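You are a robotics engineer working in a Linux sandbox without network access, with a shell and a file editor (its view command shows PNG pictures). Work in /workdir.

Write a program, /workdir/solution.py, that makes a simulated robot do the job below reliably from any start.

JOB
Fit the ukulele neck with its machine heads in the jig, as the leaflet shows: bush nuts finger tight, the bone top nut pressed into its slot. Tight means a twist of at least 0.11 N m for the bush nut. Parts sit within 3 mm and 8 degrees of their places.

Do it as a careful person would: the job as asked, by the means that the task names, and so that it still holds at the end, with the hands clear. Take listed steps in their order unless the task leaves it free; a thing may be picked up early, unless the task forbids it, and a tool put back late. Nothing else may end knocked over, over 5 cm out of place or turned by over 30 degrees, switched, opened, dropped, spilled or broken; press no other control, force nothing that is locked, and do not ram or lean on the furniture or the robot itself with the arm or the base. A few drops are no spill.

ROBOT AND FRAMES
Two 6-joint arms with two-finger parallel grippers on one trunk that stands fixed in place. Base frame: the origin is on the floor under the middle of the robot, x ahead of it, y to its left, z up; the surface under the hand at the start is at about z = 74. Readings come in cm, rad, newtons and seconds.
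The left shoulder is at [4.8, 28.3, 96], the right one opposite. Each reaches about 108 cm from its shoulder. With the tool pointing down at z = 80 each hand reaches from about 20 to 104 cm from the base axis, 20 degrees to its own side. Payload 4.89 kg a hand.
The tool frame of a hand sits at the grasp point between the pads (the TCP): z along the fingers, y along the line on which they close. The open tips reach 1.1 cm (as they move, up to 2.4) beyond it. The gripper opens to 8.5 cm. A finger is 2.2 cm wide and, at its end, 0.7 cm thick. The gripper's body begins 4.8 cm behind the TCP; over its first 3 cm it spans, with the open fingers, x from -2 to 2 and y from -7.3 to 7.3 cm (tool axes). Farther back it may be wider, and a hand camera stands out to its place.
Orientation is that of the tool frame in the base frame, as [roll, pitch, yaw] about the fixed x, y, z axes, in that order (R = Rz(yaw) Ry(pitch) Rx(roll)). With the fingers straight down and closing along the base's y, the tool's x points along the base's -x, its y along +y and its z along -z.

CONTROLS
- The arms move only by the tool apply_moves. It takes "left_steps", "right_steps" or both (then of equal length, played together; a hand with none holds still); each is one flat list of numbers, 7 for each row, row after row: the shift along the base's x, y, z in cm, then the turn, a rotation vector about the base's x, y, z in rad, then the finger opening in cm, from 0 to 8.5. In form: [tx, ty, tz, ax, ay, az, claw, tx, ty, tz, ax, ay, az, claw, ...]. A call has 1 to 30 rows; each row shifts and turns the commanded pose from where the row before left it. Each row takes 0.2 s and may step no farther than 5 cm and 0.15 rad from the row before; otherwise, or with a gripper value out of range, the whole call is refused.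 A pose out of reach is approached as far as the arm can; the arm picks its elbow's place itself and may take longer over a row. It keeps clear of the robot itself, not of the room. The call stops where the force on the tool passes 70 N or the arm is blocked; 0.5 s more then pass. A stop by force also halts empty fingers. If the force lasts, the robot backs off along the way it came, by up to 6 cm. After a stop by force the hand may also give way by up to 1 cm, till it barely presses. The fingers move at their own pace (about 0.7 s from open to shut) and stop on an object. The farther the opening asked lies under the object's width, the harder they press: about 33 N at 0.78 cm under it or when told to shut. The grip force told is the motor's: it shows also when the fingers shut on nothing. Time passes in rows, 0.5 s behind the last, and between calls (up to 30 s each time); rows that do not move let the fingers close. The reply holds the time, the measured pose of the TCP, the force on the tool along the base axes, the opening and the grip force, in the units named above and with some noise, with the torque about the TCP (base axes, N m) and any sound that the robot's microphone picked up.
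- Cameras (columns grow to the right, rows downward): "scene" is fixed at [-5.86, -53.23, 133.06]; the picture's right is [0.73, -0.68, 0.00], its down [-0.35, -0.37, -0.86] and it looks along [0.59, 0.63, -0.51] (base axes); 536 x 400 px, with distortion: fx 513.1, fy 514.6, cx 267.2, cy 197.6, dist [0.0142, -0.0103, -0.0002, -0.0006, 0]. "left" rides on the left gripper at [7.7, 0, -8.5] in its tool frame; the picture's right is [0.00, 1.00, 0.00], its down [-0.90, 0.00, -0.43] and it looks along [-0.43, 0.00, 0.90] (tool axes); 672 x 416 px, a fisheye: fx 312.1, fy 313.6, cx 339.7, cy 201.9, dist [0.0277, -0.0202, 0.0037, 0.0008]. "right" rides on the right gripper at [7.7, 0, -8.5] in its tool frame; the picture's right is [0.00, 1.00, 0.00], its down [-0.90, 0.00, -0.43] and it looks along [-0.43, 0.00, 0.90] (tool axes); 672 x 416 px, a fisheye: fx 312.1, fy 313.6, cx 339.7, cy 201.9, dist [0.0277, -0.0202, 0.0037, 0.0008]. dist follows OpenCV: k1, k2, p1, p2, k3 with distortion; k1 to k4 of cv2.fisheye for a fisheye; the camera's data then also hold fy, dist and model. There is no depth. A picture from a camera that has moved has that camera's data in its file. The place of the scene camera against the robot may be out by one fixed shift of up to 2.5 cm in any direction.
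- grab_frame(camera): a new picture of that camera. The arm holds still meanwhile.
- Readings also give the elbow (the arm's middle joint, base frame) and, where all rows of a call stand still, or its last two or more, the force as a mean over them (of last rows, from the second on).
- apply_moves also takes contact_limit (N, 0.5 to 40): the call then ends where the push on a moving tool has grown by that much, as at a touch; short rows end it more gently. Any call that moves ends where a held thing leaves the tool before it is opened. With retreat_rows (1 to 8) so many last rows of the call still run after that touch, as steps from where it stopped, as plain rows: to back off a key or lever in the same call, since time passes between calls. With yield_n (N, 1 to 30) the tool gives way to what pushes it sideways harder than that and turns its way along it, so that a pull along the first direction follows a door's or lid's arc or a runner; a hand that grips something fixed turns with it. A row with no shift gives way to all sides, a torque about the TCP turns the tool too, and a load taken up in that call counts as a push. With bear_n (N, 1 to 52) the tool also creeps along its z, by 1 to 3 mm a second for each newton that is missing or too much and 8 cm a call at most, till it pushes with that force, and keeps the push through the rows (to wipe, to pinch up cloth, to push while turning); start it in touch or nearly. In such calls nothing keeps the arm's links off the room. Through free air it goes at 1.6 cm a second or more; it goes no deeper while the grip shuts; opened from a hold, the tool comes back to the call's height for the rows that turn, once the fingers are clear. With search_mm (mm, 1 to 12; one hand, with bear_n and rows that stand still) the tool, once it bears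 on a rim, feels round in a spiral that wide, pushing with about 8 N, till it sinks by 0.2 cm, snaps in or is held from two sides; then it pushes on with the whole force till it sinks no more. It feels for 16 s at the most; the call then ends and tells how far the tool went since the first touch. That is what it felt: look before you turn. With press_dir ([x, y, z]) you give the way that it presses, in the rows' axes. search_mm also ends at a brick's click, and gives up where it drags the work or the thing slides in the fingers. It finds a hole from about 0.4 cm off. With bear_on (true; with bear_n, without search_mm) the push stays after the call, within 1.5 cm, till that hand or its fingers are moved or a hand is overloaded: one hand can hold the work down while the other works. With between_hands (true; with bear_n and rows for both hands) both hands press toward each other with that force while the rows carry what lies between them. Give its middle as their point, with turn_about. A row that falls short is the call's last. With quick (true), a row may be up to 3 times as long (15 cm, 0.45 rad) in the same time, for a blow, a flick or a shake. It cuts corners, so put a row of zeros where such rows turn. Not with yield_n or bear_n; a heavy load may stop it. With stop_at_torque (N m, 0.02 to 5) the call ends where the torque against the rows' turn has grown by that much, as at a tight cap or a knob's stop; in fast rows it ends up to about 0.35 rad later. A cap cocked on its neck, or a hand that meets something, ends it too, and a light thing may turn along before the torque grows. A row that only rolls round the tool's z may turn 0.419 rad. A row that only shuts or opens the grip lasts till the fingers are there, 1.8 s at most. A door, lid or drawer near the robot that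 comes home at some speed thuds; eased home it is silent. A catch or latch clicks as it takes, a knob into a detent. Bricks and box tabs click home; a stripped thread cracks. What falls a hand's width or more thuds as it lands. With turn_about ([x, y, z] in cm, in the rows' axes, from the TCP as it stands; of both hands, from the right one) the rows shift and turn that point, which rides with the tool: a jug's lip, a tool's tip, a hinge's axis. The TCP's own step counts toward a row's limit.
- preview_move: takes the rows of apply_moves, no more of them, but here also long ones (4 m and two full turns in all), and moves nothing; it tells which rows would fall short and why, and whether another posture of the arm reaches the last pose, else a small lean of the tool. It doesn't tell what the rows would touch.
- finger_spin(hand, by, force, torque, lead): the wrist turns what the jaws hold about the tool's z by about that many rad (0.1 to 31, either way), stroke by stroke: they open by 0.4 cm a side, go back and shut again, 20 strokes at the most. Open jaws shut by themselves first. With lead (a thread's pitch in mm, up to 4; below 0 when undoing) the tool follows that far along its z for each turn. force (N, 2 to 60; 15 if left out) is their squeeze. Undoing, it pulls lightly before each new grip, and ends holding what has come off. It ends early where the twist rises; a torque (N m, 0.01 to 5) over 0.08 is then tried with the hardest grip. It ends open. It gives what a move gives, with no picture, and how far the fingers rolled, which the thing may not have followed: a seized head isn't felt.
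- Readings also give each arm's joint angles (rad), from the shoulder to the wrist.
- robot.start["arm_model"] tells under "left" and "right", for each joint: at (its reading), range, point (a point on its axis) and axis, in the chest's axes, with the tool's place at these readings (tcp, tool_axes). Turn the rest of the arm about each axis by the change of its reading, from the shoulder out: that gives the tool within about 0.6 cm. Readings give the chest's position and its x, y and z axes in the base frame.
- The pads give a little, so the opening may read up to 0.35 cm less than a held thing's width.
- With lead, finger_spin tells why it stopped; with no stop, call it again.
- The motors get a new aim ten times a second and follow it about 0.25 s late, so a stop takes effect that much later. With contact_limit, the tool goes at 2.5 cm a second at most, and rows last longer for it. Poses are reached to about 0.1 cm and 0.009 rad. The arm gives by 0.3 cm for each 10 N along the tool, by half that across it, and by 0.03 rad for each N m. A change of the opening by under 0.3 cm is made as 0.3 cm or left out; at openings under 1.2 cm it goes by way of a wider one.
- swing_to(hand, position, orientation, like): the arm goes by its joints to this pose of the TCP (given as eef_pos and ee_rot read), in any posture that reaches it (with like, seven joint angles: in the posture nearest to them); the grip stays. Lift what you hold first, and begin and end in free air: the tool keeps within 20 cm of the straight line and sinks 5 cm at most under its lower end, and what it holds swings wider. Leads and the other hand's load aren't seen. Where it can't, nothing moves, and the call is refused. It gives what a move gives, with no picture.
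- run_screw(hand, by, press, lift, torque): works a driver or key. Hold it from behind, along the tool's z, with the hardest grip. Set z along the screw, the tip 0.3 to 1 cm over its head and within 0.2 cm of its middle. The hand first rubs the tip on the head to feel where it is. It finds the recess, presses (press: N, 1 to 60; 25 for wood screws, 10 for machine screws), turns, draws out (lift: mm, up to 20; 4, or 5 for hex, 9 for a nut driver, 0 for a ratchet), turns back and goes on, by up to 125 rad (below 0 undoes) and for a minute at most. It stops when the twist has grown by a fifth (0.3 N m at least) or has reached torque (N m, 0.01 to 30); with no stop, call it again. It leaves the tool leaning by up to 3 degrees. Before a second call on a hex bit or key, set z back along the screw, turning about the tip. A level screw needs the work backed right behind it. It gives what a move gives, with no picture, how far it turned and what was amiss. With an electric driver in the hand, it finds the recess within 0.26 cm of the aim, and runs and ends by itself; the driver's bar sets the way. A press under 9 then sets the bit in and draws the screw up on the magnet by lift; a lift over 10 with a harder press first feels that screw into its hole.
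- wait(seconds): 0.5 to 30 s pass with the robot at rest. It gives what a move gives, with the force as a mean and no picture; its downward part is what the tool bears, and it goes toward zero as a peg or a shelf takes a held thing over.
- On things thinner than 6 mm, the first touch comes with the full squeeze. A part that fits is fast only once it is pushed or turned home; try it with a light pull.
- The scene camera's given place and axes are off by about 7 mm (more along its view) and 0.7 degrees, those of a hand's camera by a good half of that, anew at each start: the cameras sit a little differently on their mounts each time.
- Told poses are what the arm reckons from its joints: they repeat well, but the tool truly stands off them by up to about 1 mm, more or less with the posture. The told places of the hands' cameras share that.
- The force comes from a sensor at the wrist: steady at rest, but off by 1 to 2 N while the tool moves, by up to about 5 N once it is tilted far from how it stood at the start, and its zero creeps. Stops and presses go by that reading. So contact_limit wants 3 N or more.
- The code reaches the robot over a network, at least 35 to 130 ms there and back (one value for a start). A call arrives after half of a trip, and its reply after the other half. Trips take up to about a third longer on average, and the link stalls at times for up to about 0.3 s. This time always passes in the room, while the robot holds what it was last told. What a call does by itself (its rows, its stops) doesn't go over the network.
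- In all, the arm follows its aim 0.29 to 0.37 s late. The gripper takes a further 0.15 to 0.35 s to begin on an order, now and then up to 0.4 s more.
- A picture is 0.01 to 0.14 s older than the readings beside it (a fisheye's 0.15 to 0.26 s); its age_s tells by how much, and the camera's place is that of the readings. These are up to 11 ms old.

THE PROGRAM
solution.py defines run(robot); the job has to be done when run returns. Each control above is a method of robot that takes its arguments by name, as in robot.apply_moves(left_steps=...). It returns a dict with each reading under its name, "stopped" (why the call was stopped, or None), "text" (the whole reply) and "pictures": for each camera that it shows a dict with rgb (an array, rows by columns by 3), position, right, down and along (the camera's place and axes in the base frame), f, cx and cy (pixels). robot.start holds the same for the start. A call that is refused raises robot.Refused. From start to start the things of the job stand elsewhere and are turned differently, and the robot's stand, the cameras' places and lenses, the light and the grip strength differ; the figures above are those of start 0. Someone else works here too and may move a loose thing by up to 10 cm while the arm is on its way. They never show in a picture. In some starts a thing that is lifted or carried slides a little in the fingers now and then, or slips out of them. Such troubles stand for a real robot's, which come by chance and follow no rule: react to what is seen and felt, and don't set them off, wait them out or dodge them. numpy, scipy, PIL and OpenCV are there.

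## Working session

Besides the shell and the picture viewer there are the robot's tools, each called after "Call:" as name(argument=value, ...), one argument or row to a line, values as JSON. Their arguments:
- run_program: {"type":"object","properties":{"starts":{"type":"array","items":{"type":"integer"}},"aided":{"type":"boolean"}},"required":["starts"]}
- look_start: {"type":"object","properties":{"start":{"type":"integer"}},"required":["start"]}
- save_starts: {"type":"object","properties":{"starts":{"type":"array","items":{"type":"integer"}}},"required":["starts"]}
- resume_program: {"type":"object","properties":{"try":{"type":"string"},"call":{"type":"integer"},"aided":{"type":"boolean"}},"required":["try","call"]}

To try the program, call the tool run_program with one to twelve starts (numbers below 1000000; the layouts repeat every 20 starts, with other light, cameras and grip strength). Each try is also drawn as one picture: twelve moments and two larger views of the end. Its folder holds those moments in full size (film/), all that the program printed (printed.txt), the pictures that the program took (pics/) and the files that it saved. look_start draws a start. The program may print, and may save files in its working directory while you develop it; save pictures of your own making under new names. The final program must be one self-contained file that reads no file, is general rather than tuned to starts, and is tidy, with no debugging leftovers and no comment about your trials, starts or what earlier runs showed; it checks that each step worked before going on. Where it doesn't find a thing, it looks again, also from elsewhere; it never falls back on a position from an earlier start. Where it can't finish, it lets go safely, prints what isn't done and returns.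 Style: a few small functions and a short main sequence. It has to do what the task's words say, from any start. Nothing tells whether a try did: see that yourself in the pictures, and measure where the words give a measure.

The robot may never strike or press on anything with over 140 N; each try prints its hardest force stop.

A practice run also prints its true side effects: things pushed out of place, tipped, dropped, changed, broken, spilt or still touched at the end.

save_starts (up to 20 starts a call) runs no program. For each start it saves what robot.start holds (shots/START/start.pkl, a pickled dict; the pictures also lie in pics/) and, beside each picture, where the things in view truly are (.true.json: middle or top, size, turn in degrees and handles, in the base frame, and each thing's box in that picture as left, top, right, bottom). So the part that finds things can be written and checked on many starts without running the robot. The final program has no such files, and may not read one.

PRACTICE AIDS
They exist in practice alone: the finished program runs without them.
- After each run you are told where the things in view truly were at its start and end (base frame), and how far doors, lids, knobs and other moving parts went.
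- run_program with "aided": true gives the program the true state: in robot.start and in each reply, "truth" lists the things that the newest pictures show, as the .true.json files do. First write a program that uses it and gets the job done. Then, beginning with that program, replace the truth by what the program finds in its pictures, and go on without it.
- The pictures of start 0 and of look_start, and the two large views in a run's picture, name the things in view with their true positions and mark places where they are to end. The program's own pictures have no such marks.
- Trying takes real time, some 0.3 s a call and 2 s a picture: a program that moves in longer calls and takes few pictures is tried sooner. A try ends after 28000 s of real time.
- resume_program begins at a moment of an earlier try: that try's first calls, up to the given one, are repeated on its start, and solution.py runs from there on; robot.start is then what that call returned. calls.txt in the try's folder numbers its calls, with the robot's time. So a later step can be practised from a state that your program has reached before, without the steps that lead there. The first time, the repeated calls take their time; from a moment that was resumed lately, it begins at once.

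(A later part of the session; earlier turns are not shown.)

```bash
cd /workdir; cat src/p3_view.py src/p4_hand.py
```

```text
# ---------------------------------------------------------------- pictures and fitting

def tip_length(width):
    """How far the fingertips reach beyond the TCP at an opening."""
    return 5.7 * np.sqrt(1 - ((width - 1.2) / 11.4) ** 2) - 3.27


# Tints, less that of the table.
BARE, WOODS = (0, 0), [(-0.07, -0.085), (-0.11, -0.17), (-0.2, -0.17)]
GREY, RED, DARK, GREEN = (-0.3, -0.44), (0.13, -0.2), (-0.15, -0.42), (-0.65, -0.15)
STEEL, BRASS, IVORY = [(-0.27, -0.42)], np.linspace((-0.23, -0.08), (0, 0.3), 8), [(-0.24, -0.35)]


def tints(rgb):
    """Colours without their brightness: log(red / green) and log(green / blue)."""
    return -np.diff(np.log(cv2.GaussianBlur(rgb.astype(np.float32), (0, 0), 0.8) + 4))


def likeness(colours, *wanted, spread=0.07):
    return np.nan_to_num(np.exp(-0.5 * np.min([norm(colours - tint) for tint in wanted], 0) ** 2 / spread ** 2))


def table_tint(pictures):
    """The commonest warm colour in pictures of the table."""
    colours = np.vstack([tints(picture["rgb"])[::3, ::3].reshape(-1, 2) for picture in pictures])
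    counts, *bins = np.histogram2d(*colours.T, 80, ((0.15, 0.55), (0.3, 0.7)))
    return [edges[i] for edges, i in zip(bins, np.unravel_index(ndimage.gaussian_filter(counts, 3).argmax(), counts.shape))]


class View:
    """A hand camera's picture, with the poses of camera and tool."""

    def __init__(self, picture, camera, tool=None, width=None, balance=0):
        self.rgb, self.camera, self.tool, self.width, self.balance = picture["rgb"], camera, tool, width, balance
        self.focal = np.array([picture["f"], picture["fy"]])
        self.centre = np.array([picture["cx"], picture["cy"]])
        self.lens = [*picture["dist"][::-1], 1]
        self.size = np.array(self.rgb.shape[1::-1])
        lab = cv2.cvtColor(self.rgb.astype(np.float32) / 255, cv2.COLOR_RGB2Lab)
        self.image = cv2.GaussianBlur(lab * np.float32([1, 1.3, 1.3]), (0, 0), 0.7)

    def project(self, points):
        q = (points - self.camera.p) @ self.camera.R
        radius = norm(q[..., :2]) + 1e-9
        angle = np.arctan2(radius, q[..., 2])
        return self.centre + self.focal * q[..., :2] * (angle * np.polyval(self.lens, angle ** 2) / radius)[..., None]

    def sample(self, pixels, image=None):
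        pixels = pixels.astype(np.float32)
        return cv2.remap(self.image if image is None else image, pixels[..., 0], pixels[..., 1], cv2.INTER_CUBIC)

    def lightness(self, points):
        return self.sample(self.project(points[None]))[0, :, 0]

    def sees(self, points):
        """Which points lie in the picture and not behind the gripper."""
        pixels = self.project(points)
        seen = (pixels > 6).all(-1) & (pixels < self.size - 6).all(-1) & (norm(pixels - self.centre) < 320)
        if self.tool is None:
            return seen
        eye, tip, half = self.tool.inverse(self.camera.p), tip_length(self.width), self.width / 2
        blocks = np.array([((-1.15, half - 0.04, -9), (1.15, half + 0.8, tip + 0.03)),
                           ((-0.9, half + 0.5, -9), (0.9, half + 1.5, tip - 0.7)),
                           ((-2.1, max(half - 1.5, 0), -9), (2.1, half + 4.5, tip - 3.7)), ((-3.8, 0, -9), (3.8, 7, -6.3))])
        walls = np.float32(np.vstack([blocks, blocks * (1, -1, 1)]) - eye).T[..., None]
        reach = walls / np.float32(self.tool.inverse(points) - eye + 1e-9).T[:, None, None]
        return seen & (reach.min(1).max(0) > np.minimum(reach.max(1).min(0), 1)).all(0)

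    def edges(self, model, pose):
        """The model's visible edge points, their pixels and the unit normals in the picture."""
        to_eye = unit(pose.inverse(self.camera.p) - model[:, :3])
        first, second = ((to_eye * model[:, i:i + 3]).sum(1) > 0 for i in (6, 9))
        upward = model[:, 6:9] @ (self.tool.up @ pose.R) < -0.6 if self.tool else True
        model = model[np.choose(model[:, 12].astype(int), (first | second, first ^ second, first & upward))]
        model = model[self.sees(pose(model[:, :3]))]
        points = pose(model[:, :3])
        pixels = self.project(points)
        along = self.project(points + 0.01 * model[:, 3:6] @ pose.R.T) - pixels
        length = norm(along) * norm(points - self.camera.p) / (0.01 * self.focal[0])
        return points, pixels, unit(along)[:, ::-1] * (1, -1), np.minimum(length, 1)

    def nearest_edge(self, pixels, normals, reach):
        """Along each normal, the offset of the likeliest edge (pixels) and its contrast."""
        steps = span(reach + 1, 0.5)
        across = pixels[:, None] + steps[:, None] * normals[:, None]
        profile = sum(self.sample(across + k * normals[:, None, ::-1] * (1, -1)) for k in (-1, 0, 1)) / 3
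        slope = norm(profile[:, 2:] - profile[:, :-2])
        before, here, after = slope[:, :-2], slope[:, 1:-1], slope[:, 2:]
        merit = (here >= np.maximum(before, after)) * np.sqrt(here) * np.exp(-0.5 * (steps[2:-2] / reach) ** 2)
        best = np.arange(len(pixels)), merit.argmax(1)
        fine = 0.25 * (after - before)[best] / (2 * here - before - after + 1e-6)[best]
        return steps[2:-2][best[1]] + np.clip(fine, -0.25, 0.25), here[best] * (merit[best] > 0)

    @cached_property
    def edge_maps(self):
        """For eight directions, how clearly an edge runs across each pixel (0 to 1)."""
        dx, dy = (cv2.Sobel(self.image, -1, *order) / 8 for order in ((1, 0), (0, 1)))
        xx, xy, yy = ((a * b) @ np.ones(3, np.float32) for a, b in ((dx, dx), (dx, dy), (dy, dy)))
        power = xx + yy + 1e-6
        maps = [(xx * c * c + 2 * xy * c * s + yy * s * s) / power for c, s in np.float32(ring(1, 16)[:8])]
        return np.array([cv2.dilate(m ** 3 * power / (power + CONTRAST ** 2), np.ones((3, 3))) for m in maps])

    @cached_property
    def cues(self):
        """For each pixel: its tint, how unlike table and wood that is, and how far edges run all ways round it."""
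        colours = tints(self.rgb) - np.float32(self.balance)
        edges = np.array([cv2.GaussianBlur(m, (0, 0), 6) for m in self.edge_maps])
        busy = (edges + np.roll(edges, 1, 0) + np.roll(edges, -1, 0)).min(0)
        return np.float32(np.dstack([colours, 1 - likeness(colours, BARE, *WOODS), busy]))

    def cues_at(self, points):
        """The cues where the points show, or NaN for those out of sight."""
        cues, seen = np.full((len(points), 4), np.nan, np.float32), self.sees(points)
        column, row = np.rint(self.project(points[seen])).astype(int).T
        cues[seen] = self.cues[row, column]
        return cues


CONTRAST = 3.0
FREE = (1, 1, 1, 0.5, 0.5, 0.5)
LEVEL = (1, 1, 1, 0.001, 0.001, 0.5)


def fit(model, pose, views, give=FREE, reaches=(4, 3, 2, 2)):
    """Pulls the model onto the edges in the views; `give` is how far each freedom may yield."""
    start = pose
    for reach in reaches:
        rows, offsets, weights = [np.zeros((0, 6))], [[]], [[]]
        for view in views:
            points, pixels, normals, length = view.edges(model, pose)
            if len(points):
                offset, contrast = view.nearest_edge(pixels, normals, reach)
                slope = ((view.project(points[:, None] + 0.01 * np.eye(3)) - pixels[:, None]) * normals[:, None]).sum(-1)
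                rows.append(100 * np.hstack([slope, np.cross(points - pose.p, slope)]))
                offsets.append(offset)
                weights.append(length * contrast ** 2 / (contrast ** 2 + CONTRAST ** 2))
        rows, offsets, weights = map(np.concatenate, (rows, offsets, weights))
        stiffness, step = 1 / np.square(give), np.zeros(6)
        drift = np.r_[pose.p - start.p, turn_of(pose.R @ start.R.T)]
        for scale in (reach, reach / 2, reach / 4, reach / 4):
            w = weights / (1 + ((offsets - rows @ step) / scale) ** 2)
            step = np.linalg.solve(rows.T * w @ rows + np.diag(stiffness), rows.T * w @ offsets - stiffness * drift)
        pose = Pose(pose.p + step[:3], turn(step[3:]) @ pose.R)
    return pose


def match(model, pose, views):
    """The share of the model's visible edges that the views bear out."""
    found, total = 0, 10
    for view in views:
        points, pixels, normals, length = view.edges(model, pose)
        if len(points):
            offset, contrast = view.nearest_edge(pixels, normals, 2)
            found += length @ (np.exp(-0.5 * (offset / 0.8) ** 2) * contrast ** 2 / (contrast ** 2 + CONTRAST ** 2))
            total += length.sum()
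    return found / total


def search(model, views, poses, shifts, give=FREE, keep=6):
    """Tries the model in these poses with all the shifts, refines the best and gives (match, pose)."""
    trials = []
    for pose in poses:
        votes, total = np.zeros(len(shifts)), 10
        for view in views:
            _, pixels, normals, length = view.edges(model, pose)
            direction = np.rint(np.arctan2(normals[:, 1], normals[:, 0]) * 8 / PI).astype(int) % 8
            index = direction * view.size.prod() + np.rint(pixels).astype(int) @ (1, view.size[0])
            slides = np.rint(view.project(pose.p + shifts) - view.project(pose.p)).astype(int) @ (1, view.size[0])
            votes += view.edge_maps.take(slides[:, None] + index, mode="clip") @ length
            total += length.sum()
        trials.append((votes.max() / total, pose + shifts[votes.argmax()]))
    trials.sort(key=lambda trial: -trial[0])
    poses = [fit(model, pose, views, give) for _, pose in trials[:keep]]
    return max(((match(model, pose, views), pose) for pose in poses), key=lambda trial: trial[0])


def shifts(half_xy, step, heights=(0,)):
    return np.array(list(product(span(half_xy, step), span(half_xy, step), heights)))


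FINGERS = np.vstack([line(np.multiply(a, (1, side, 1)), np.multiply(b, (1, side, 1)), X, X, 0.1) for side in (1, -1)
                     for a, b in (((1.087, 4.40, 0.818), (1.087, 4.86, 0.818)),
                                  ((0.75, 4.272, 1.120), (-0.75, 4.272, 1.112)),
                                  ((-1.096, 4.272, 0.6), (-1.078, 4.272, -2.4)),
                                  ((1.088, 4.429, 0.6), (1.106, 4.429, -2.4)),
                                  ((1.088, 4.942, 0.6), (1.106, 4.942, -2.4)),
                                  ((1.107, 4.48, -2.623), (1.107, 4.87, -2.623)))])


def camera_mount(pictures, told):
    """The camera's true pose on the tool, from where the open fingers show in its pictures."""
    view = View(dict(pictures[0], rgb=np.median([p["rgb"] for p in pictures], 0)), told)
    guesses = [Pose(p) for p in shifts(1.2, 0.3, span(1.2, 0.3))]
    _, fingers = search(FINGERS, [view], guesses, shifts(0.14, 0.07), (1, 1, 1, 0.02, 0.02, 0.02), 12)
    return fit(FINGERS, fingers, [view], (1, 1, 1, 0.1, 0.1, 0.1), (2, 2, 2)).inverse * told


# ---------------------------------------------------------------- the hands

OPEN = 8.5
TABLE = 74.0
HOVER = 84.0
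REACH = 85.5
WRIST = 2.85
ROLL = 0.41
STILL = np.zeros(6)


class Setback(Exception):
    """Something went wrong that a fresh look and another try may mend."""


def pointing(yaw, pitch=0):
    """The tool's axes with the fingers down and, at yaw 0, the camera on the robot's side; pitch raises the camera."""
    return turn(yaw * Z) @ turn((PI + pitch) * Y)


class Hand:
    def __init__(self, robot, side):
        self.robot, self.side, self.claw = robot, side, OPEN
        self.base = at_height(robot.start["arm_model"][side]["point"][0], 0)
        self.note(robot.start)
        self.first = robot.start["pictures"][side]
        axes = Rotation.from_matrix(np.transpose([self.first[axis] for axis in ("right", "down", "along")]))
        self.mount = self.pose.inverse * Pose(self.first["position"], axes.as_matrix())
        self.balance = self.held = self.kind = None

    def note(self, reply):
        self.reply, self.parked = reply, False
        self.pose = Pose(reply[f"{self.side}_eef_pos"], Rotation.from_euler("xyz", reply[f"{self.side}_ee_rot"]).as_matrix())
        self.width = reply[f"{self.side}_grip_width"]

    def distance(self, point):
        return norm((point - self.base)[..., :2])

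    def heading(self, point):
        return bearing(point - self.base)

    def wrist(self, pose):
        """The last joint's turn from its middle at a tool pose."""
        return wrap(bearing(pose.R[:, 1]) - PI / 2 - self.heading(pose.p))

    def rows(self, rows, **options):
        for i in range(0, len(rows), 30):
            steps = [float(v) for row in rows[i:i + 30] for v in (*row, self.claw)]
            self.note(self.robot.apply_moves(**{f"{self.side}_steps": steps}, **options))
            if self.reply["stopped"]:
                if not options:
                    raise Setback(self.reply["stopped"])
                return

    def go(self, target, step=4.5, swing=0.145, rest=0, roll=False, **options):
        """Moves straight to the target, turning the way round that the wrist allows."""
        first, last = (self.heading(pose.p) + self.wrist(pose) for pose in (self.pose, target))
        start = turn(-first * Z) @ self.pose.R
        lean = turn_of(turn(-last * Z) @ target.R @ start.T)
        rolls = int((self.wrist(target) - self.wrist(self.pose)) / ROLL) * (roll and self.pose.tilt > PI - 0.02)
        first += rolls * ROLL
        count = int(max(norm(target.p - self.pose.p) / step, (abs(last - first) + norm(lean)) / swing)) + 1
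        axes = [turn((first + (last - first) * k) * Z) @ turn(lean * k) @ start for k in np.linspace(0, 1, count + 1)]
        rows = [np.r_[(target.p - self.pose.p) / count, turn_of(b @ a.T)] for a, b in zip(axes, axes[1:])]
        self.rows([np.r_[0, 0, 0, np.sign(rolls) * ROLL * Z]] * abs(rolls) + rows + [STILL] * rest, **options)

    def settle(self, target, within=0.04):
        """Moves to the target and corrects until the tool stands over it closely."""
        self.go(target, 1, rest=2)
        for _ in range(8):
            askew = norm(turn_of(target.R @ self.pose.R.T)) > 0.011
            if norm((target.p - self.pose.p)[:2]) < within and not askew:
                break
            self.go(Pose(self.pose.p + 0.7 * (target.p - self.pose.p), target.R if askew else self.pose.R), rest=1)

    def rise(self, height):
        if self.pose.p[2] < height - 0.5:
            self.go(Pose(at_height(self.pose.p, height), self.pose.R), 1.5)

    def travel(self, target):
        """Goes up to the target's height, if it is below that, and then across."""
        self.rise(target.p[2])
        self.go(target, rest=2, roll=True)

    def feel(self, shift, step=0.15, limit=3):
        """Moves gently by the shift and tells how much of it a touch has cut off."""
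        target = self.pose + shift
        for _ in range(2):
            self.go(target, step, contact_limit=limit)
            short = (target.p - self.pose.p) @ unit(shift)
            if short < norm(shift) - 0.1:
                break
        return short

    def grip(self, claw):
        self.claw = claw
        self.rows([STILL] * 2)

    def spin(self, angle, torque):
        """Turns a nut with a thread of 1 mm; true if that ended at the torque."""
        self.note(self.robot.finger_spin(hand=self.side, by=angle, force=15, torque=torque, lead=float(np.sign(angle))))
        return "torque" in (self.reply["stopped"] or "")

    def let_go(self, gap=1.2):
        self.held = None
        self.grip(min(self.width + gap, OPEN))
        self.draw_back()

    def draw_back(self):
        """Leaves along the fingers, goes up and opens wide with the next move."""
        self.go(self.pose + -3.5 * self.pose.up, 0.7)
        self.rise(HOVER)
        self.claw = OPEN

    def park(self):
        if not self.parked:
            self.travel(Pose((45, 1.2 * self.base[1], 98), pointing(0)))
        self.parked = True

    def picture(self):
        return self.robot.grab_frame(camera=self.side)["pictures"][self.side]

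    def look_from(self, poses):
        """Views from these tool poses; the first ones also serve to calibrate the camera."""
        pictures, tools = [], []
        for pose in poses:
            self.travel(pose)
            pictures.append(self.picture())
            tools.append(self.pose)
        if self.balance is None:
            self.mount, self.balance = camera_mount(pictures + [self.first], self.mount), table_tint(pictures)
        return [View(picture, tool * self.mount, tool, self.width, self.balance) for picture, tool in zip(pictures, tools)]

    def hover(self, point, height=HOVER):
        """Three views from all round a point."""
        turns = np.sign(self.wrist(self.pose) + 1e-9) * np.array([2.1, 0, -2.1])
        return self.look_from([Pose(at_height(point, height), pointing(self.heading(point) + yaw)) for yaw in turns])

    def look_inside(self):
        """A view in the tool's frame."""
        return View(self.picture(), self.mount, Pose(), self.width)
```

```bash
cd /workdir; cat src/p5_find.py src/p6_parts.py
```

```text
# ---------------------------------------------------------------- finding things

CELL = 0.25
CELLS = np.stack(np.meshgrid(np.arange(22, 92, CELL), np.arange(-62, 58, CELL), 0, indexing="ij"), -1)[:, :, 0]


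def chart(views, z):
    """The table from above: for each cell, the mean cues at height z in the four nearest views."""
    points = CELLS.reshape(-1, 3) + z * Z
    distances = np.array([norm(points - view.camera.p) for view in views])
    cues = np.full((*distances.shape, 4), np.nan, np.float32)
    for layer, near, view in zip(cues, distances < 42, views):
        layer[near] = view.cues_at(points[near])
    order = np.argsort(distances + 100 * np.isnan(cues[..., 0]), 0)[:4]
    cues = np.ma.masked_invalid(np.take_along_axis(cues, order[..., None], 0)).mean(0)
    return np.float32(cues.filled((9, 9, 1, 0))).reshape(*CELLS.shape[:2], 4)


def find_pattern(views, z, patches):
    """Where patches (outline, tint) lie best on the chart, as a pose; later ones cover earlier ones."""
    colours, trials = chart(views, z)[::2, ::2, :2], []
    maps = [np.float32(likeness(colours, tint, spread=0.13)) for _, tint in patches]
    half = int(max(norm(np.array(corners)).max() for corners, _ in patches) / (2 * CELL)) + 1
    for yaw in span(PI, PI / 60):
        stencil = np.zeros((2 * half + 1,) * 2, np.uint8)
        for k, (corners, _) in enumerate(patches, 1):
            cv2.fillPoly(stencil, [np.int32(np.rint(corners @ turn(yaw * Z)[1::-1, :2].T / (2 * CELL)) + half)], k)
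        score = sum(cv2.filter2D(m, -1, np.float32(stencil == k) / (stencil == k).sum(), borderType=cv2.BORDER_CONSTANT)
                    for k, m in enumerate(maps, 1))
        trials.append((score.max() / len(maps), Pose(CELLS[::2, ::2].reshape(-1, 3)[score.argmax()] + z * Z, turn(yaw * Z))))
    return max(trials, key=lambda trial: trial[0])[1]


def nearest(views, point, count=4):
    return sorted((view for view in views if view.sees(point[None])[0]), key=lambda view: norm(view.camera.p - point))[:count]


def find_jig(views):
    return find_pattern(views, TABLE + 1.5, [(box(8, 5.3), WOODS[2]), (box(4.9, 3.9), GREY), (box(1.5, 2.5, 33.5), GREEN)])


def find_neck(views):
    return find_pattern(views, TABLE + 3, [(HEADSTOCK, RED), (box(9, 1.6, 16), DARK)])


def blobs(views, heights):
    """Points, clearest first, where something small lies."""
    levels = []
    for z in heights:
        cues = chart(views, z)
        small = cv2.morphologyEx(cues[..., 2], cv2.MORPH_TOPHAT, cv2.getStructuringElement(cv2.MORPH_ELLIPSE, (13, 13)))
        levels.append(cv2.GaussianBlur(small, (0, 0), 0.5 / CELL) + 0.4 * cues[..., 3])
    level = np.max(levels, 0)
    peaks = (level == ndimage.maximum_filter(level, 7)) & (level > 0.25)
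    points = CELLS[peaks] + np.take(heights, np.argmax(levels, 0)[peaks])[:, None] * Z
    return points[np.argsort(-level[peaks])]
# ---------------------------------------------------------------- the small parts

def spins(count, alike=1):
    return [turn(angle / alike * Z) for angle in circle(count)]


def leanings(step, most):
    """Rotations that lean the z axis all ways, up to an angle."""
    return [turn(angle * at_height(axis, 0)) for angle in np.arange(step, most + 1e-6, step)
            for axis in ring(1, round(2 * PI * np.sin(angle) / step))]


def products(*turns):
    return [np.linalg.multi_dot(factors) for factors in product(*turns)]


@dataclass
class Grip:
    pose: Pose              # the held point and the tool's axes, in the part's frame
    width: float
    depth: float            # how far the fingertips should pass that point
    shallowest: float       # and how far they must
    cost: float = 0
    fits: bool = True       # whether the part can be fitted in this grip
    aside: float = 0        # how far from that point the middle of the pads should lie
    play: float = 0.8       # and how much that may vary
    shut: float = 0         # the opening to ask for


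@dataclass(eq=False)
class Kind:
    name: str
    model: np.ndarray
    least: float            # the match that counts as seen
    tint: tuple             # its tints, and how far it may stray from them
    upright: list           # the rotations in which it is sought first
    fallen: list            # and all the others
    grips: list
    seats: list             # its places on the jig or the neck
    slack: float            # how far above these it may come to rest
    turns: int = 1          # how many turns about its axis leave it alike
    two_sided: bool = False
    steady: float = 0.35    # the tilt from which it falls back upright
    radius: float = 1.2     # how far from a blob its origin may lie


HEADS = Kind("machine head", HEAD, least=0.38, tint=(STEEL, 0.2), upright=spins(60),
             fallen=products(spins(36), [turn(angle * axis) for angle in (1.57, 1.85) for axis in (X, -X, -Y)]),
             grips=[Grip(Pose(2.5 * Z, pointing(PI + a)), 0.95, 1.2, 0.15, 0.1 * a * a, abs(a) < 1.6) for a in wrap(circle(24))],
             seats=[Pose(p, turn(np.sign(p[1]) * PI / 2 * Z)) for p in GRID], slack=0.22)
WASHERS = Kind("washer", WASHER, least=0.45, tint=(STEEL, 0.12), upright=spins(1), fallen=leanings(PI / 14, PI / 2),
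               grips=[Grip(Pose(R=pointing(a)), 1.8, 0.28, 0.22, 0.5 * np.sin(a) ** 2, play=0.4, shut=1.2) for a in circle(24)]
               + [Grip(Pose(R=pointing(a, 0.6)), 1.8, 0.25, -0.15, 0.6, aside=1, play=0, shut=1.3) for a in circle(24)],
               seats=[Pose(p + 0.1 * Z) for p in GRID], slack=0.38, turns=12, two_sided=True, steady=1.0)
NUTS = Kind("bush nut", NUT, least=0.4, tint=(BRASS, 0.07), upright=spins(6, 6),
            fallen=products(leanings(PI / 10, PI / 2), spins(3, 6)),
            grips=[Grip(Pose(R=pointing(a)), 1.65, 0.3, -0.15, 0.3 * abs(np.sin(3 * a))) for a in circle(36)],
            seats=[Pose(p + 0.64 * Z) for p in GRID], slack=0.85, turns=12, two_sided=True, steady=0.7)
BONES = Kind("bone nut", BONE, least=0.52, tint=(IVORY, 0.08), upright=spins(30, 2),
             fallen=products(spins(24, 2), [turn(a * X) for a in span(0.4, 0.2)], [np.eye(3), turn(PI / 2 * Y)]),
             grips=[Grip(Pose(R=turn(roll * Y) @ pointing(a + yaw)), *rest) for a in circle(2) for roll, yaw, *rest in (
                 (0, PI / 2, 0.58, -0.15, -0.33), (0, 0, 3.55, 0.4, -0.05, 0, False),
                 (PI / 2, PI / 2, 1.1, 0.2, -0.05, 1, False), (-PI / 2, PI / 2, 1.1, 0.2, -0.05, 1, False))],
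             seats=[Pose((6.27, 0, 0.85))], slack=0.22, turns=2, radius=2)
FLIP = Pose(R=turn(PI * Y))


def wrong_colour(kind, pose, views):
    """How far the colour inside a part's outline is from what it should be."""
    inside = pose(0.76 * kind.model[norm(kind.model[:, :3]) > 0.75, :3])
    cues = np.ma.median(np.ma.masked_invalid(np.vstack([view.cues_at(inside) for view in views])), 0).filled(9)
    too_dark = kind is BONES and np.median([view.lightness(inside) / view.image[..., 0].mean() for view in views]) < 0.95
    return max(0, norm(cues[:2] - kind.tint[0]).min() - kind.tint[1]) + 0.2 * too_dark


def notches(bone, views):
    """The evidence that the bone's string notches, which show as dark lines or nicks, lie in the top of this pose."""
    if bone.up[2] < -0.5:
        return 0
    across = (-0.15, 0, 0.15) if bone.up[2] > 0.5 else (0.29 * np.sign(bone.R[2, 0]),)
    marks = np.array([(x, y, 0.5) for x in across for y in (-1.35, -0.45, 0.45, 1.35)])
    lights = np.array([[view.lightness(bone(marks + y * Y)).mean() for y in span(0.3, 0.05)] for view in views])
    return np.max(1 - lights[:, 4:-4].min(1) / lights[:, [0, 1, -2, -1]].mean(1)) - 0.03


def locate(kind, views, place, turns, radius):
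    """The best match of such a part about a place, and its pose."""
    around = shifts(radius, 0.15, span(0.9, 0.3))
    quality, pose = search(kind.model, views, [Pose(place, R) for R in turns], around[around[:, 2] + place[2] > TABLE - 0.3])
    if kind is not HEADS and pose.up[2] < 0:
        pose = pose * FLIP
    if pose.tilt < 0.3:
        level = fit(kind.model, Pose(pose.p, righted(pose.R)), views, LEVEL)
        if pose.tilt < 0.1 or match(kind.model, level, views) > quality - 0.1:
            pose = level
    if kind is BONES:
        pose = max(pose, pose * FLIP, key=lambda way: notches(way, views))
    return quality - 1.5 * wrong_colour(kind, pose, views), pose


def sightings(kind, views, leads):
    """Places where such a part may lie, and whether it shows clearly: first upright ones, then the likeliest others."""
    clear, trials, told = kind.least + 0.12, [], []
    for turns, least in ((kind.upright, clear), (kind.fallen, kind.least - 0.05)):
        trials += [locate(kind, nearest(views, lead), lead, turns, kind.radius) for lead in leads]
        for quality, pose in sorted(trials, key=lambda trial: -trial[0]):
            if quality > least and len(told) < 12 and all(norm(pose.p - other) > 1 for other in told):
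                told.append(pose.p)
                yield pose.p, quality > clear


def seated(kind, views, seat):
    """The part's pose if one sits in this seat."""
    turns = kind.upright if kind.turns > 2 else spins(1)
    quality, pose = search(kind.model, views, [seat * Pose(R=R) for R in turns], shifts(0.3, 0.1, span(0.9, 0.15)), LEVEL)
    off = seat.inverse * pose
    if (quality - wrong_colour(kind, pose, views) > kind.least and norm(off.p[:2]) < 0.3 and -0.3 < off.p[2] < kind.slack
            and (kind.turns > 2 or abs(off.yaw) < 0.14)):
        return pose


# ---------------------------------------------------------------- choosing a grasp

PITCHES = (-0.3, 1.22)
RIDGE = TABLE + 1.7
SURFACES = (([BARE], 0), (WOODS, TABLE + 0.95), ([RED], TABLE + 3.5), ([DARK], TABLE + 4.7))


def shell(width):
    """Points on the outside of fingers, knuckles, body and camera, in the tool's frame."""
    tip, half = tip_length(width), width / 2
    points = ([(x, half + y, tip - z) for x in span(1.5, 0.5) for y, z in ((0, 0), (0.4, 0), (0.8, 0), (0, 0.7), (1.4, 0.9), (1.5, 2.2))]
              + [(x, half + y, tip - z) for x in (-2, 0, 2) for y in (2, 4.5) for z in (3.7, 6)]
              + [(x, y, z) for x in (-3.8, 6, 10) for y in (1, 3) for z in (-7.5, -11)])
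    return np.vstack([points, np.multiply(points, (1, -1, 1))])


def clash(tools, widths, views, jig):
    """For each tool pose, how much of the hand would lie in something.

    A point is free where some view shows a known surface behind it and below it. Above the things on
    the table all is free, but for the leaflet that leans behind the jig."""
    points = np.vstack([tool(shell(width)) for tool, width in zip(tools, widths)])
    free = 1.0 * (points[:, 2] > TABLE + 7.8)
    for view in views:
        low = free < 0.8
        colours = view.cues_at(points[low])[:, :2]
        for known, top in SURFACES:
            free[low] = np.maximum(free[low], likeness(colours, *known) * (points[low, 2] > top))
    leaflet = jig.inverse(points)[:, 1] > 6.5 + 0.5 * (points[:, 2] - TABLE)
    return ((1 - free) ** 4 + leaflet).reshape(len(tools), -1).sum(1)


def release_pitch(held):
    """The tool's pitch that brings a held part nearest to upright, and the tilt that is left."""
    wanted = np.arctan2(held.up[0], -held.up[2]) if abs(held.up[1]) < 0.7 else 0
    pitch = np.clip(wanted, *PITCHES)
    return pitch, between(pointing(0, pitch) @ held.up, Z)


def grasps(kind, part):
    """All the ways to take a part, as (cost, tool pose, grip, whether it can be fitted so)."""
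    points = part(kind.model[:, :3])
    floor = points[:, 2].min() + 0.08
    if kind is WASHERS:
        floor -= 0.6 if abs(part.p[2] - RIDGE) < 0.22 else 0.18
    for way, grip in product([part, part * FLIP][:1 + kind.two_sided], kind.grips):
        aligned = way * grip.pose
        lean, roll = np.arctan2(aligned.R[2, 0], -aligned.R[2, 2]), abs(aligned.R[2, 1])
        pitches = [lean] * int(-0.4 < lean < 0.8) + [-0.45, -0.25, -0.12, 0] * int(min(abs(lean), way.tilt) > 0.2)
        for pitch, offset in product(pitches if roll < 0.5 else [], span(grip.play, 0.2)):
            R = aligned.R @ turn((pitch - lean) * Y)
            middle = aligned.p + (grip.aside + offset) * R[:, 0]
            corner = 1.1 * abs(R[2, 0]) + (grip.width / 2 + 1) * roll
            depth = min(grip.depth, (middle[2] - corner - floor) / -R[2, 2])
            if depth > grip.shallowest and way.tilt < (1.8 if kind.two_sided else 4):
                tool = Pose(middle + (depth - tip_length(grip.width)) * R[:, 2], R)
                release, tilt = release_pitch(tool.inverse * way)
                down = -pointing(0, release)[2]
                inside = tool.inverse(points) - tip_length(grip.width) * Z
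                fall = 1.1 * abs(down[0]) - (inside @ down).max()
                x, y, z = inside.T
                in_the_way = np.any((abs(y) > grip.width / 2 + 0.15) & (abs(x) < 1.3 + 0.9 * (z < -3.5)) & (z < 0.2))
                fits = grip.fits and pitch == lean and abs(offset) < 0.5
                cost = (grip.cost + 0.6 * offset ** 2 + 4 * roll ** 2 + 3 * max(0, grip.shallowest + 0.2 - depth)
                        + 2 * min(tilt / kind.steady, 1.3) ** 2 + max(0, fall) + 2 * in_the_way)
                yield cost, tool, tool.inverse * way, grip, fits
```

```bash
cd /workdir; cat src/p7_job.py src/p8_neck.py
```

```text
# ---------------------------------------------------------------- the bench

class Bench:
    """The hands and what they have seen. The left one assembles; the right one brings what is far."""

    def __init__(self, robot):
        self.left, self.right = Hand(robot, "left"), Hand(robot, "right")
        self.jig = self.neck = self.views = self.sightings = self.inspection = self.inspected = self.neck_rest = None
        self.stale, self.surveys, self.blocked, self.refuted, self.turned_home = True, 0, [], [], set()

    def use(self, hand):
        (self.left if hand is self.right else self.right).park()
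        return hand

    def survey(self):
        """Looks over the whole table, each time from other places."""
        shift, yaw = ((0, 0), (4, 0.9), (-4, -0.9))[self.surveys % 3]
        self.surveys += 1
        views = []
        for hand, ys in ((self.right, (-34, -18, -2)), (self.left, (42, 24, 6))):
            places = [(48, y) for y in ys] + [(68, y) for y in ys[::-1]]
            views += self.use(hand).look_from([Pose((x, y + shift, 94), pointing(yaw, 0.2)) for x, y in places])
        if self.jig is None:
            guess = find_jig(views)
            quality, jig = search(JIG, nearest(views, guess.p), [guess * Pose(R=turn(a * Z)) for a in span(0.06, 0.03)],
                                  shifts(0.7, 0.1, span(0.3, 0.3)), LEVEL)
            if quality < 0.45:
                raise Setback("the jig isn't found")
            self.jig = jig
        leads = blobs(views, TABLE + np.array([0.4, 1, 1.6] + [4.1, 4.9] * (self.neck is not None)))
        leads = leads[(self.jig.inverse(leads)[:, :2] < (46, 12)).all(1)][:60]
        self.sightings = {kind: sightings(kind, views, leads) for kind in (HEADS, WASHERS, NUTS, BONES)}
        self.views, self.stale = views, False

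    def inspect(self):
        """Views of the jig, from which it or the neck on it is measured anew."""
        if self.inspected is not self.left.reply:
            views = self.use(self.left).hover(self.jig(2 * X), HOVER + 1)
            if self.inspection is None:
                self.jig = search(JIG, views, [self.jig], shifts(0.3, 0.1), LEVEL)[1]
            seat = self.jig * NECK_SEAT
            quality, neck = search(NECK, views, [seat * Pose(R=turn(a * Z)) for a in span(0.04, 0.02)],
                                   shifts(0.3, 0.1, np.arange(-0.3, 2.5, 0.15)), LEVEL)
            self.neck = neck if quality > 0.33 and norm(neck.p - seat.p) < 0.35 else None
            self.inspection, self.inspected = views, self.left.reply
        return self.inspection

    def seats(self, kind):
        if kind is not HEADS and self.neck is None:
            raise Setback("the neck isn't seen in its place")
        return [(self.jig if kind is HEADS else self.neck) * seat for seat in kind.seats]

    def find(self, kind, filled):
        """The hand for the next loose part of a kind, its pose, and close views of it."""
        taken = [seat.p for seat in filled]
        for place, clear in self.sightings[kind]:
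            if all(norm(place - other) > 1 for other in taken + self.refuted):
                hand = self.use(self.left if self.left.distance(place) < REACH else self.right)
                views = hand.hover(place - max(0, self.jig.inverse(place)[1] - 3) * self.jig.R[:, 1], max(HOVER, place[2] + 7))
                quality, pose = locate(kind, views, place, kind.upright + kind.fallen, kind.radius + 0.6)
                if quality > kind.least and all(norm(pose.p - other) > 1 for other in taken):
                    self.refuted = []
                    return hand, pose, views
                self.refuted.append(place)
                if clear:
                    raise Setback(f"a {kind.name} isn't where it was last seen")
        self.refuted = []
        raise Setback(f"no loose {kind.name} is found")

    def expect(self, kind, place):
        """Notes where a part was let go, to be looked for there first."""
        self.sightings[kind] = chain([(place, True)], self.sightings[kind])

    def free_spot(self, hand, pitch):
        """A tool pose on bare table, in reach of both hands, that leaves room for the hand."""
        bare = cv2.GaussianBlur(np.float32(likeness(chart(self.views, TABLE)[..., :2], BARE)), (0, 0), 1) > 0.4
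        room = (CELL * ndimage.distance_transform_edt(np.pad(bare, 1))[1:-1, 1:-1])[::6, ::6].ravel()
        spots = CELLS[::6, ::6].reshape(-1, 3) + TABLE * Z
        cost = 0.04 * norm(spots - self.jig.p) - np.minimum(room, 5.5) + 9 * (self.jig.inverse(spots)[:, 1] > 0)
        cost += np.maximum(0, np.maximum(self.left.distance(spots), hand.distance(spots)) - 76)
        best = np.argsort(cost)[:120]
        sideways = PI / 2 * np.sign(-hand.base[1]) * (pitch > 0.5)
        tools = [Pose(spot, pointing(hand.heading(spot) + sideways, pitch)) for spot in spots[best]]
        clashes = clash([tool + 2.4 * Z for tool in tools], [3] * len(tools), self.views, self.jig)
        return tools[np.argmin(cost[best] + 0.2 * clashes)]


# ---------------------------------------------------------------- handling

def fitting_pose(bench, kind, held, seat):
    """The handiest tool pose that puts a held part in its seat, and its cost."""
    tools = [seat * Pose(R=R) * held.inverse for R in spins(kind.turns)]
    costs = [0.02 * abs(bench.left.wrist(tool)) + 9 * (abs(bench.left.wrist(tool)) > WRIST)
             + 0.1 * max(0, (bench.jig.inverse * tool)([7.7 * X, -25 * Z])[:, 1].max() - 6) for tool in tools]
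    return tools[np.argmin(costs)], min(costs)


def choose_grasp(bench, hand, kind, part, seat, views):
    """The cheapest grasp that is clear of everything else and hasn't failed before."""
    options = []
    for cost, tool, held, grip, fits in grasps(kind, part):
        if abs(hand.wrist(tool)) < WRIST:
            fitting = fitting_pose(bench, kind, held, seat)[1] if fits and hand is bench.left else 9
            cost += sum(2 * np.exp(-(norm(tool(2.4 * Z) - bad(2.4 * Z)) / 0.6) ** 2 - (norm(np.cross(tool.R[:, 1], bad.R[:, 1])) / 0.4) ** 2)
                        for bad in bench.blocked)
            options.append((cost + min(fitting, 1.5), tool, held, grip, fitting < 1.5))
    options = sorted(options, key=lambda option: option[0])[:400]
    if not options:
        raise Setback(f"the {kind.name} lies so that it can't be taken")
    clashes = clash([option[1] for option in options], [option[3].width + 1.2 for option in options],
                    views + nearest(bench.views, part.p), bench.jig)
    return options[np.argmin([option[0] + 0.5 * more for option, more in zip(options, clashes)])][1:]


def take(bench, hand, tool, grip, spare, gap=1.2):
    """Feels down to a grasp, or to `spare` short of it, and shuts the fingers; true if they hold the part."""
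    hand.claw, start = grip.width + gap, tool + -2.5 * tool.up
    hand.travel(Pose(at_height(start.p, max(HOVER, start.p[2] + 2)), tool.R))
    if hand.feel(start.p - hand.pose.p, 0.5) < 0.4:
        hand.settle(start, 0.07)
        short = hand.feel(2.5 * tool.up, 0.25)
        if short < spare:
            if short > 0.1:
                hand.go(hand.pose + -0.07 * Z)
            hand.grip(grip.shut)
            if abs(hand.width - grip.width) < 0.3:
                return True
            hand.grip(hand.width + gap)
    bench.blocked.append(tool)
    hand.draw_back()
    return False


def carry(hand, tool):
    """Takes what is held to a tool pose and makes sure that it is still there."""
    width = hand.width
    hand.travel(tool)
    if hand.width < width - 0.35:
        raise Setback("the part has slipped out")


def check_hold(hand, kind):
    """Measures the part in the fingers; false if it has slid."""
    views, held = [hand.look_inside()], hand.held
    spin, still = 0.3 * (kind is HEADS) + 0.001, 0.002
    quality, seen = search(kind.model, views, [held * Pose(R=turn(a * Z)) for a in span(spin, 0.05)], shifts(0, 1),
                           (0.1, still, still, still, still, spin))
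    slides = np.array([(x, 0, z) for x in span(1.4, 0.07) for z in span(1.2, 0.3)])
    other, slid = search(kind.model, views, [Pose(held.p, turn(a * Y) @ held.R) for a in span(0.5, 0.1)], slides,
                         (0.2, still, 0.2, still, 0.1, spin))
    firm = quality > max(0.25, 0.7 * other) and abs(seen.p[0] - held.p[0]) < 0.2
    hand.held = seen if firm else slid
    return firm


def insert(hand, tool, slack):
    """Lowers the held part into its seat, trying a little aside where it catches."""
    hand.go(tool + 3.2 * Z, 1)
    hand.settle(tool + 2.6 * Z, 0.07)
    if hand.feel(-1.5 * Z, 0.25) > 0.3:
        return False
    for aside in [(0, 0)] + ring(0.08, 4) + ring(0.15, 6):
        hand.settle(tool + at_height(aside, 1.1))
        if hand.feel((tool.p[2] - 0.15 - hand.pose.p[2]) * Z, 0.1) < slack + 0.15:
            return True
        hand.go(hand.pose + 0.5 * Z)
    return False


def set_down(bench, hand, kind):
    """Puts the held part on a free spot, as upright as the hand can, to be taken afresh."""
    tool = bench.free_spot(hand, release_pitch(hand.held)[0])
    tool = Pose(tool.p - tool.R @ hand.held.p, tool.R)
    lowest = min(tool(shell(hand.width))[:, 2].min(), (tool * hand.held)(kind.model[:, :3])[:, 2].min())
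    tool += (TABLE - lowest) * Z
    carry(hand, Pose(at_height(tool.p, HOVER + 1.5), tool.R))
    hand.go(tool + 2.5 * Z, 1.5, rest=1)
    hand.feel(-4 * Z, 0.2)
    bench.expect(kind, at_height(hand.pose(hand.held.p), TABLE + 0.4))
    hand.let_go(1.6)


def bring(bench, kind, seat, filled):
    """Takes a loose part and puts it in the seat, or else on a free spot."""
    hand, part, views = bench.find(kind, filled)
    tool, held, grip, fits = choose_grasp(bench, hand, kind, part, seat, views)
    depth = tip_length(grip.width) - held(grip.pose.p)[2]
    if not take(bench, hand, tool, grip, max(0.15, depth - grip.shallowest)):
        return bench.expect(kind, part.p)
    hand.kind, hand.held = kind, held + (tool.p - hand.pose.p) @ tool.R * (1, 0, 1)
    if fits:
        tool = fitting_pose(bench, kind, hand.held, seat)[0]
        carry(hand, Pose(at_height(tool.p, HOVER + 1.5 * (kind is HEADS)), tool.R))
        if check_hold(hand, kind) and insert(hand, fitting_pose(bench, kind, hand.held, seat)[0], kind.slack):
            if kind is BONES:
                hand.rows([STILL] * 8, bear_n=PRESS)
            bench.expect(kind, seat.p + 0.5 * Z)
            return hand.let_go()
        hand.rise(HOVER + 1.5)
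    set_down(bench, hand, kind)


def fill(bench, kind):
    """Brings a part to the next empty seat; true once none is empty."""
    views = bench.inspect()
    filled, empty = [], []
    for seat in bench.seats(kind):
        (filled if seated(kind, views, seat) else empty).append(seat)
    if empty:
        bring(bench, kind, empty[0], filled)
    return not empty


# ---------------------------------------------------------------- the neck

NECK_SEAT = Pose(2.48 * Z)
NECK_GRIPS = [Grip(Pose((14.5, 0, tip_length(4) - 0.35), pointing(yaw)), 3.95, 0, 0) for yaw in (PI, 0)]


def locate_neck(views, guess):
    turns = products([turn(a * Z) @ guess.R for a in span(0.06, 0.03)], [turn(a * Y) for a in span(0.09, 0.03)],
                     [turn(a * X) for a in span(0.24, 0.24)])
    quality, neck = search(NECK, views, [Pose(guess.p, R) for R in turns], shifts(1.2, 0.15, span(1.5, 0.3)))
    if quality < 0.4:
        raise Setback("the neck isn't found")
    return neck


def take_neck(bench, guess):
    """Grips the neck at its centre of weight."""
    hand = bench.use(bench.right)
    neck = locate_neck(hand.hover(guess(6 * X), HOVER + 3), guess)
    grip = min(NECK_GRIPS, key=lambda grip: abs(hand.wrist(neck * grip.pose)) > WRIST)
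    if not take(bench, hand, neck * grip.pose, grip, 0.6, gap=2.5):
        raise Setback("the grip on the neck missed")
    hand.kind, hand.held = None, hand.pose.inverse * neck
    hand.held.p[1] = -hand.held.R[1] @ at_height(grip.pose.p, 0)
    bench.neck_rest = bench.neck_rest or neck


def carry_neck(bench, goal):
    """Brings the neck level and high above a pose, turning it in front of the jig."""
    hand, height = bench.right, bench.jig.p[2] + 6.4
    neck = hand.pose * hand.held
    way = [Pose(at_height(neck.p, height), neck.R), Pose(at_height(neck.p, height), turn(neck.yaw * Z))]
    if abs(wrap(neck.yaw - goal.yaw)) > 0.4:
        way += [Pose(at_height(bench.jig((14.5, -18, 0)), height), turn(yaw * Z)) * Pose(-14.5 * X) for yaw in (neck.yaw, goal.yaw)]
    for pose in way + [Pose(at_height(goal.p, height), turn(goal.yaw * Z))]:
        hand.go(pose * hand.held.inverse, 1.5, 0.07)
        if hand.width < 3:
            raise Setback("the neck has slipped out")


def look_beside(bench):
    """Two views of the pockets from the side away from the heel."""
    return bench.left.look_from([bench.jig * Pose((-2, 0, 11.8), pointing(yaw)) for yaw in (-0.8, 0.8)])


def lower_neck(bench, goal):
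    """Brings the holes over the posts under the left hand's eye and lowers the neck onto them."""
    hand = bench.right
    for _ in range(4):
        neck = locate_neck(look_beside(bench), hand.pose * hand.held)
        hand.held = hand.pose.inverse * neck
        off = goal.inverse * neck
        hand.settle((goal + 3.4 * Z) * hand.held.inverse)
        if norm(off.p[:2]) < 0.15 and norm(turn_of(off.R)) < 0.02:
            break
    tool = goal * hand.held.inverse
    if hand.feel(-2.4 * Z, 0.2) > 1.3:
        return False
    for aside in [(0, 0)] + ring(0.08, 4) + ring(0.16, 6):
        hand.settle(Pose(at_height(tool.p + at_height(aside, 0), hand.pose.p[2] + 0.15), tool.R))
        if hand.feel((tool.p[2] - 0.3 - hand.pose.p[2]) * Z, 0.1) < 0.55:
            return True
    return False


def put_neck_back(bench):
    hand = bench.right
    hand.rise(HOVER)
    bench.left.park()
    carry_neck(bench, bench.neck_rest)
    hand.feel((TABLE + 1.2 - (hand.pose * hand.held).p[2]) * Z, 0.25)
    hand.let_go(2.2)


def fit_neck(bench):
    """Puts the neck on the posts; true once it is seen there."""
    bench.inspect()
    if bench.neck is not None:
        return True
    guess = find_neck(bench.views)
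    guess = locate_neck(nearest(bench.views, guess(5 * X), 5), guess)
    if norm((guess.p - bench.jig.p)[:2]) < 9:
        take_neck(bench, guess)
        put_neck_back(bench)
        raise Setback("the neck lay askew on the jig")
    if fill(bench, HEADS):
        views = look_beside(bench)
        jig = search(JIG, views, [bench.jig], shifts(0.2, 0.1), LEVEL)[1]
        posts = [fit(HEAD, jig * seat, views, (1, 1, 0.001, 0.001, 0.001, 0.5)).p for seat in HEADS.seats]
        take_neck(bench, guess)
        goal = Pose(np.mean(posts, 0), jig.R) * NECK_SEAT
        carry_neck(bench, goal)
        if not lower_neck(bench, goal):
            put_neck_back(bench)
            raise Setback("the neck caught on the posts")
        bench.right.let_go(2.2)
        bench.left.rise(HOVER + 10)
        bench.stale = True
    return False


# ---------------------------------------------------------------- tightening and pressing

TWIST = 0.17
PRESS = 26


def spin_nut(hand, seat, yaw, angle):
    """Turns the nut on a seat, which stands at a yaw, up to three times by the angle; true if it came home."""
    def grasp():
        tools = [Pose(seat.p + (tip_length(1.6) - 0.08) * Z, pointing(yaw + a)) for a in circle(6)]
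        return min(tools, key=lambda tool: abs(hand.wrist(tool)))
    hand.claw = 2.7
    hand.travel(Pose(at_height(seat.p, HOVER), grasp().R))
    hand.settle(grasp() + 2.6 * Z, 0.07)
    if hand.feel(-2.6 * Z, 0.3) > 0.4:
        raise Setback("the fingers met something beside a nut")
    for _ in range(3 if angle > 0 else 1):
        hand.settle(grasp())
        home, yaw = hand.spin(angle, TWIST if angle > 0 else 1), hand.pose.yaw
        if home:
            break
    hand.let_go(0.3)
    return home


def tighten(bench):
    """Turns the next loose nut on; true once all have reached the torque and sit on their washers."""
    if not fill(bench, NUTS):
        return False
    for k, seat in enumerate(bench.seats(NUTS)):
        nut = seated(NUTS, bench.inspect(), seat)
        if k not in bench.turned_home:
            if spin_nut(bench.left, seat, nut.yaw, 18):
                bench.turned_home.add(k)
            return False
        if (nut.p - seat.p)[2] > 0.25:
            bench.turned_home.remove(k)
            spin_nut(bench.left, seat, nut.yaw, -5)
            return False
    return True


# ---------------------------------------------------------------- the job

def recover(bench):
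    """Puts down whatever is still held and raises the hands."""
    for hand in (bench.left, bench.right):
        if hand.held is not None and hand.width > hand.claw + 0.25:
            hand.rise(HOVER + 1.5)
            if hand.kind is None:
                put_neck_back(bench)
            else:
                set_down(bench, hand, hand.kind)
        hand.held = None
        hand.rise(HOVER + 2)
        hand.claw = OPEN


def persist(bench, step, tries):
    """Repeats a step until it finds its work done, looking over the table anew after each setback."""
    for _ in range(tries):
        try:
            if bench.stale:
                recover(bench)
                bench.survey()
            if step(bench):
                return True
        except (Setback, bench.left.robot.Refused) as setback:
            print(f"Trying again: {setback}")
            bench.stale = True
    return False


STEPS = (("machine heads into the jig", partial(fill, kind=HEADS), 24), ("neck onto the posts", fit_neck, 14),
         ("washers onto the posts", partial(fill, kind=WASHERS), 22), ("bush nuts onto the posts", partial(fill, kind=NUTS), 24),
         ("bush nuts tight", tighten, 28), ("bone nut into its slot", partial(fill, kind=BONES), 12))


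def run(robot):
    bench = Bench(robot)
    for k, (name, step, tries) in enumerate(STEPS):
        if not persist(bench, step, tries):
            print("Not done:", "; ".join(name for name, *_ in STEPS[k:]))
            break
        print("Done:", name)
    recover(bench)
    bench.left.park()
    bench.right.park()
```

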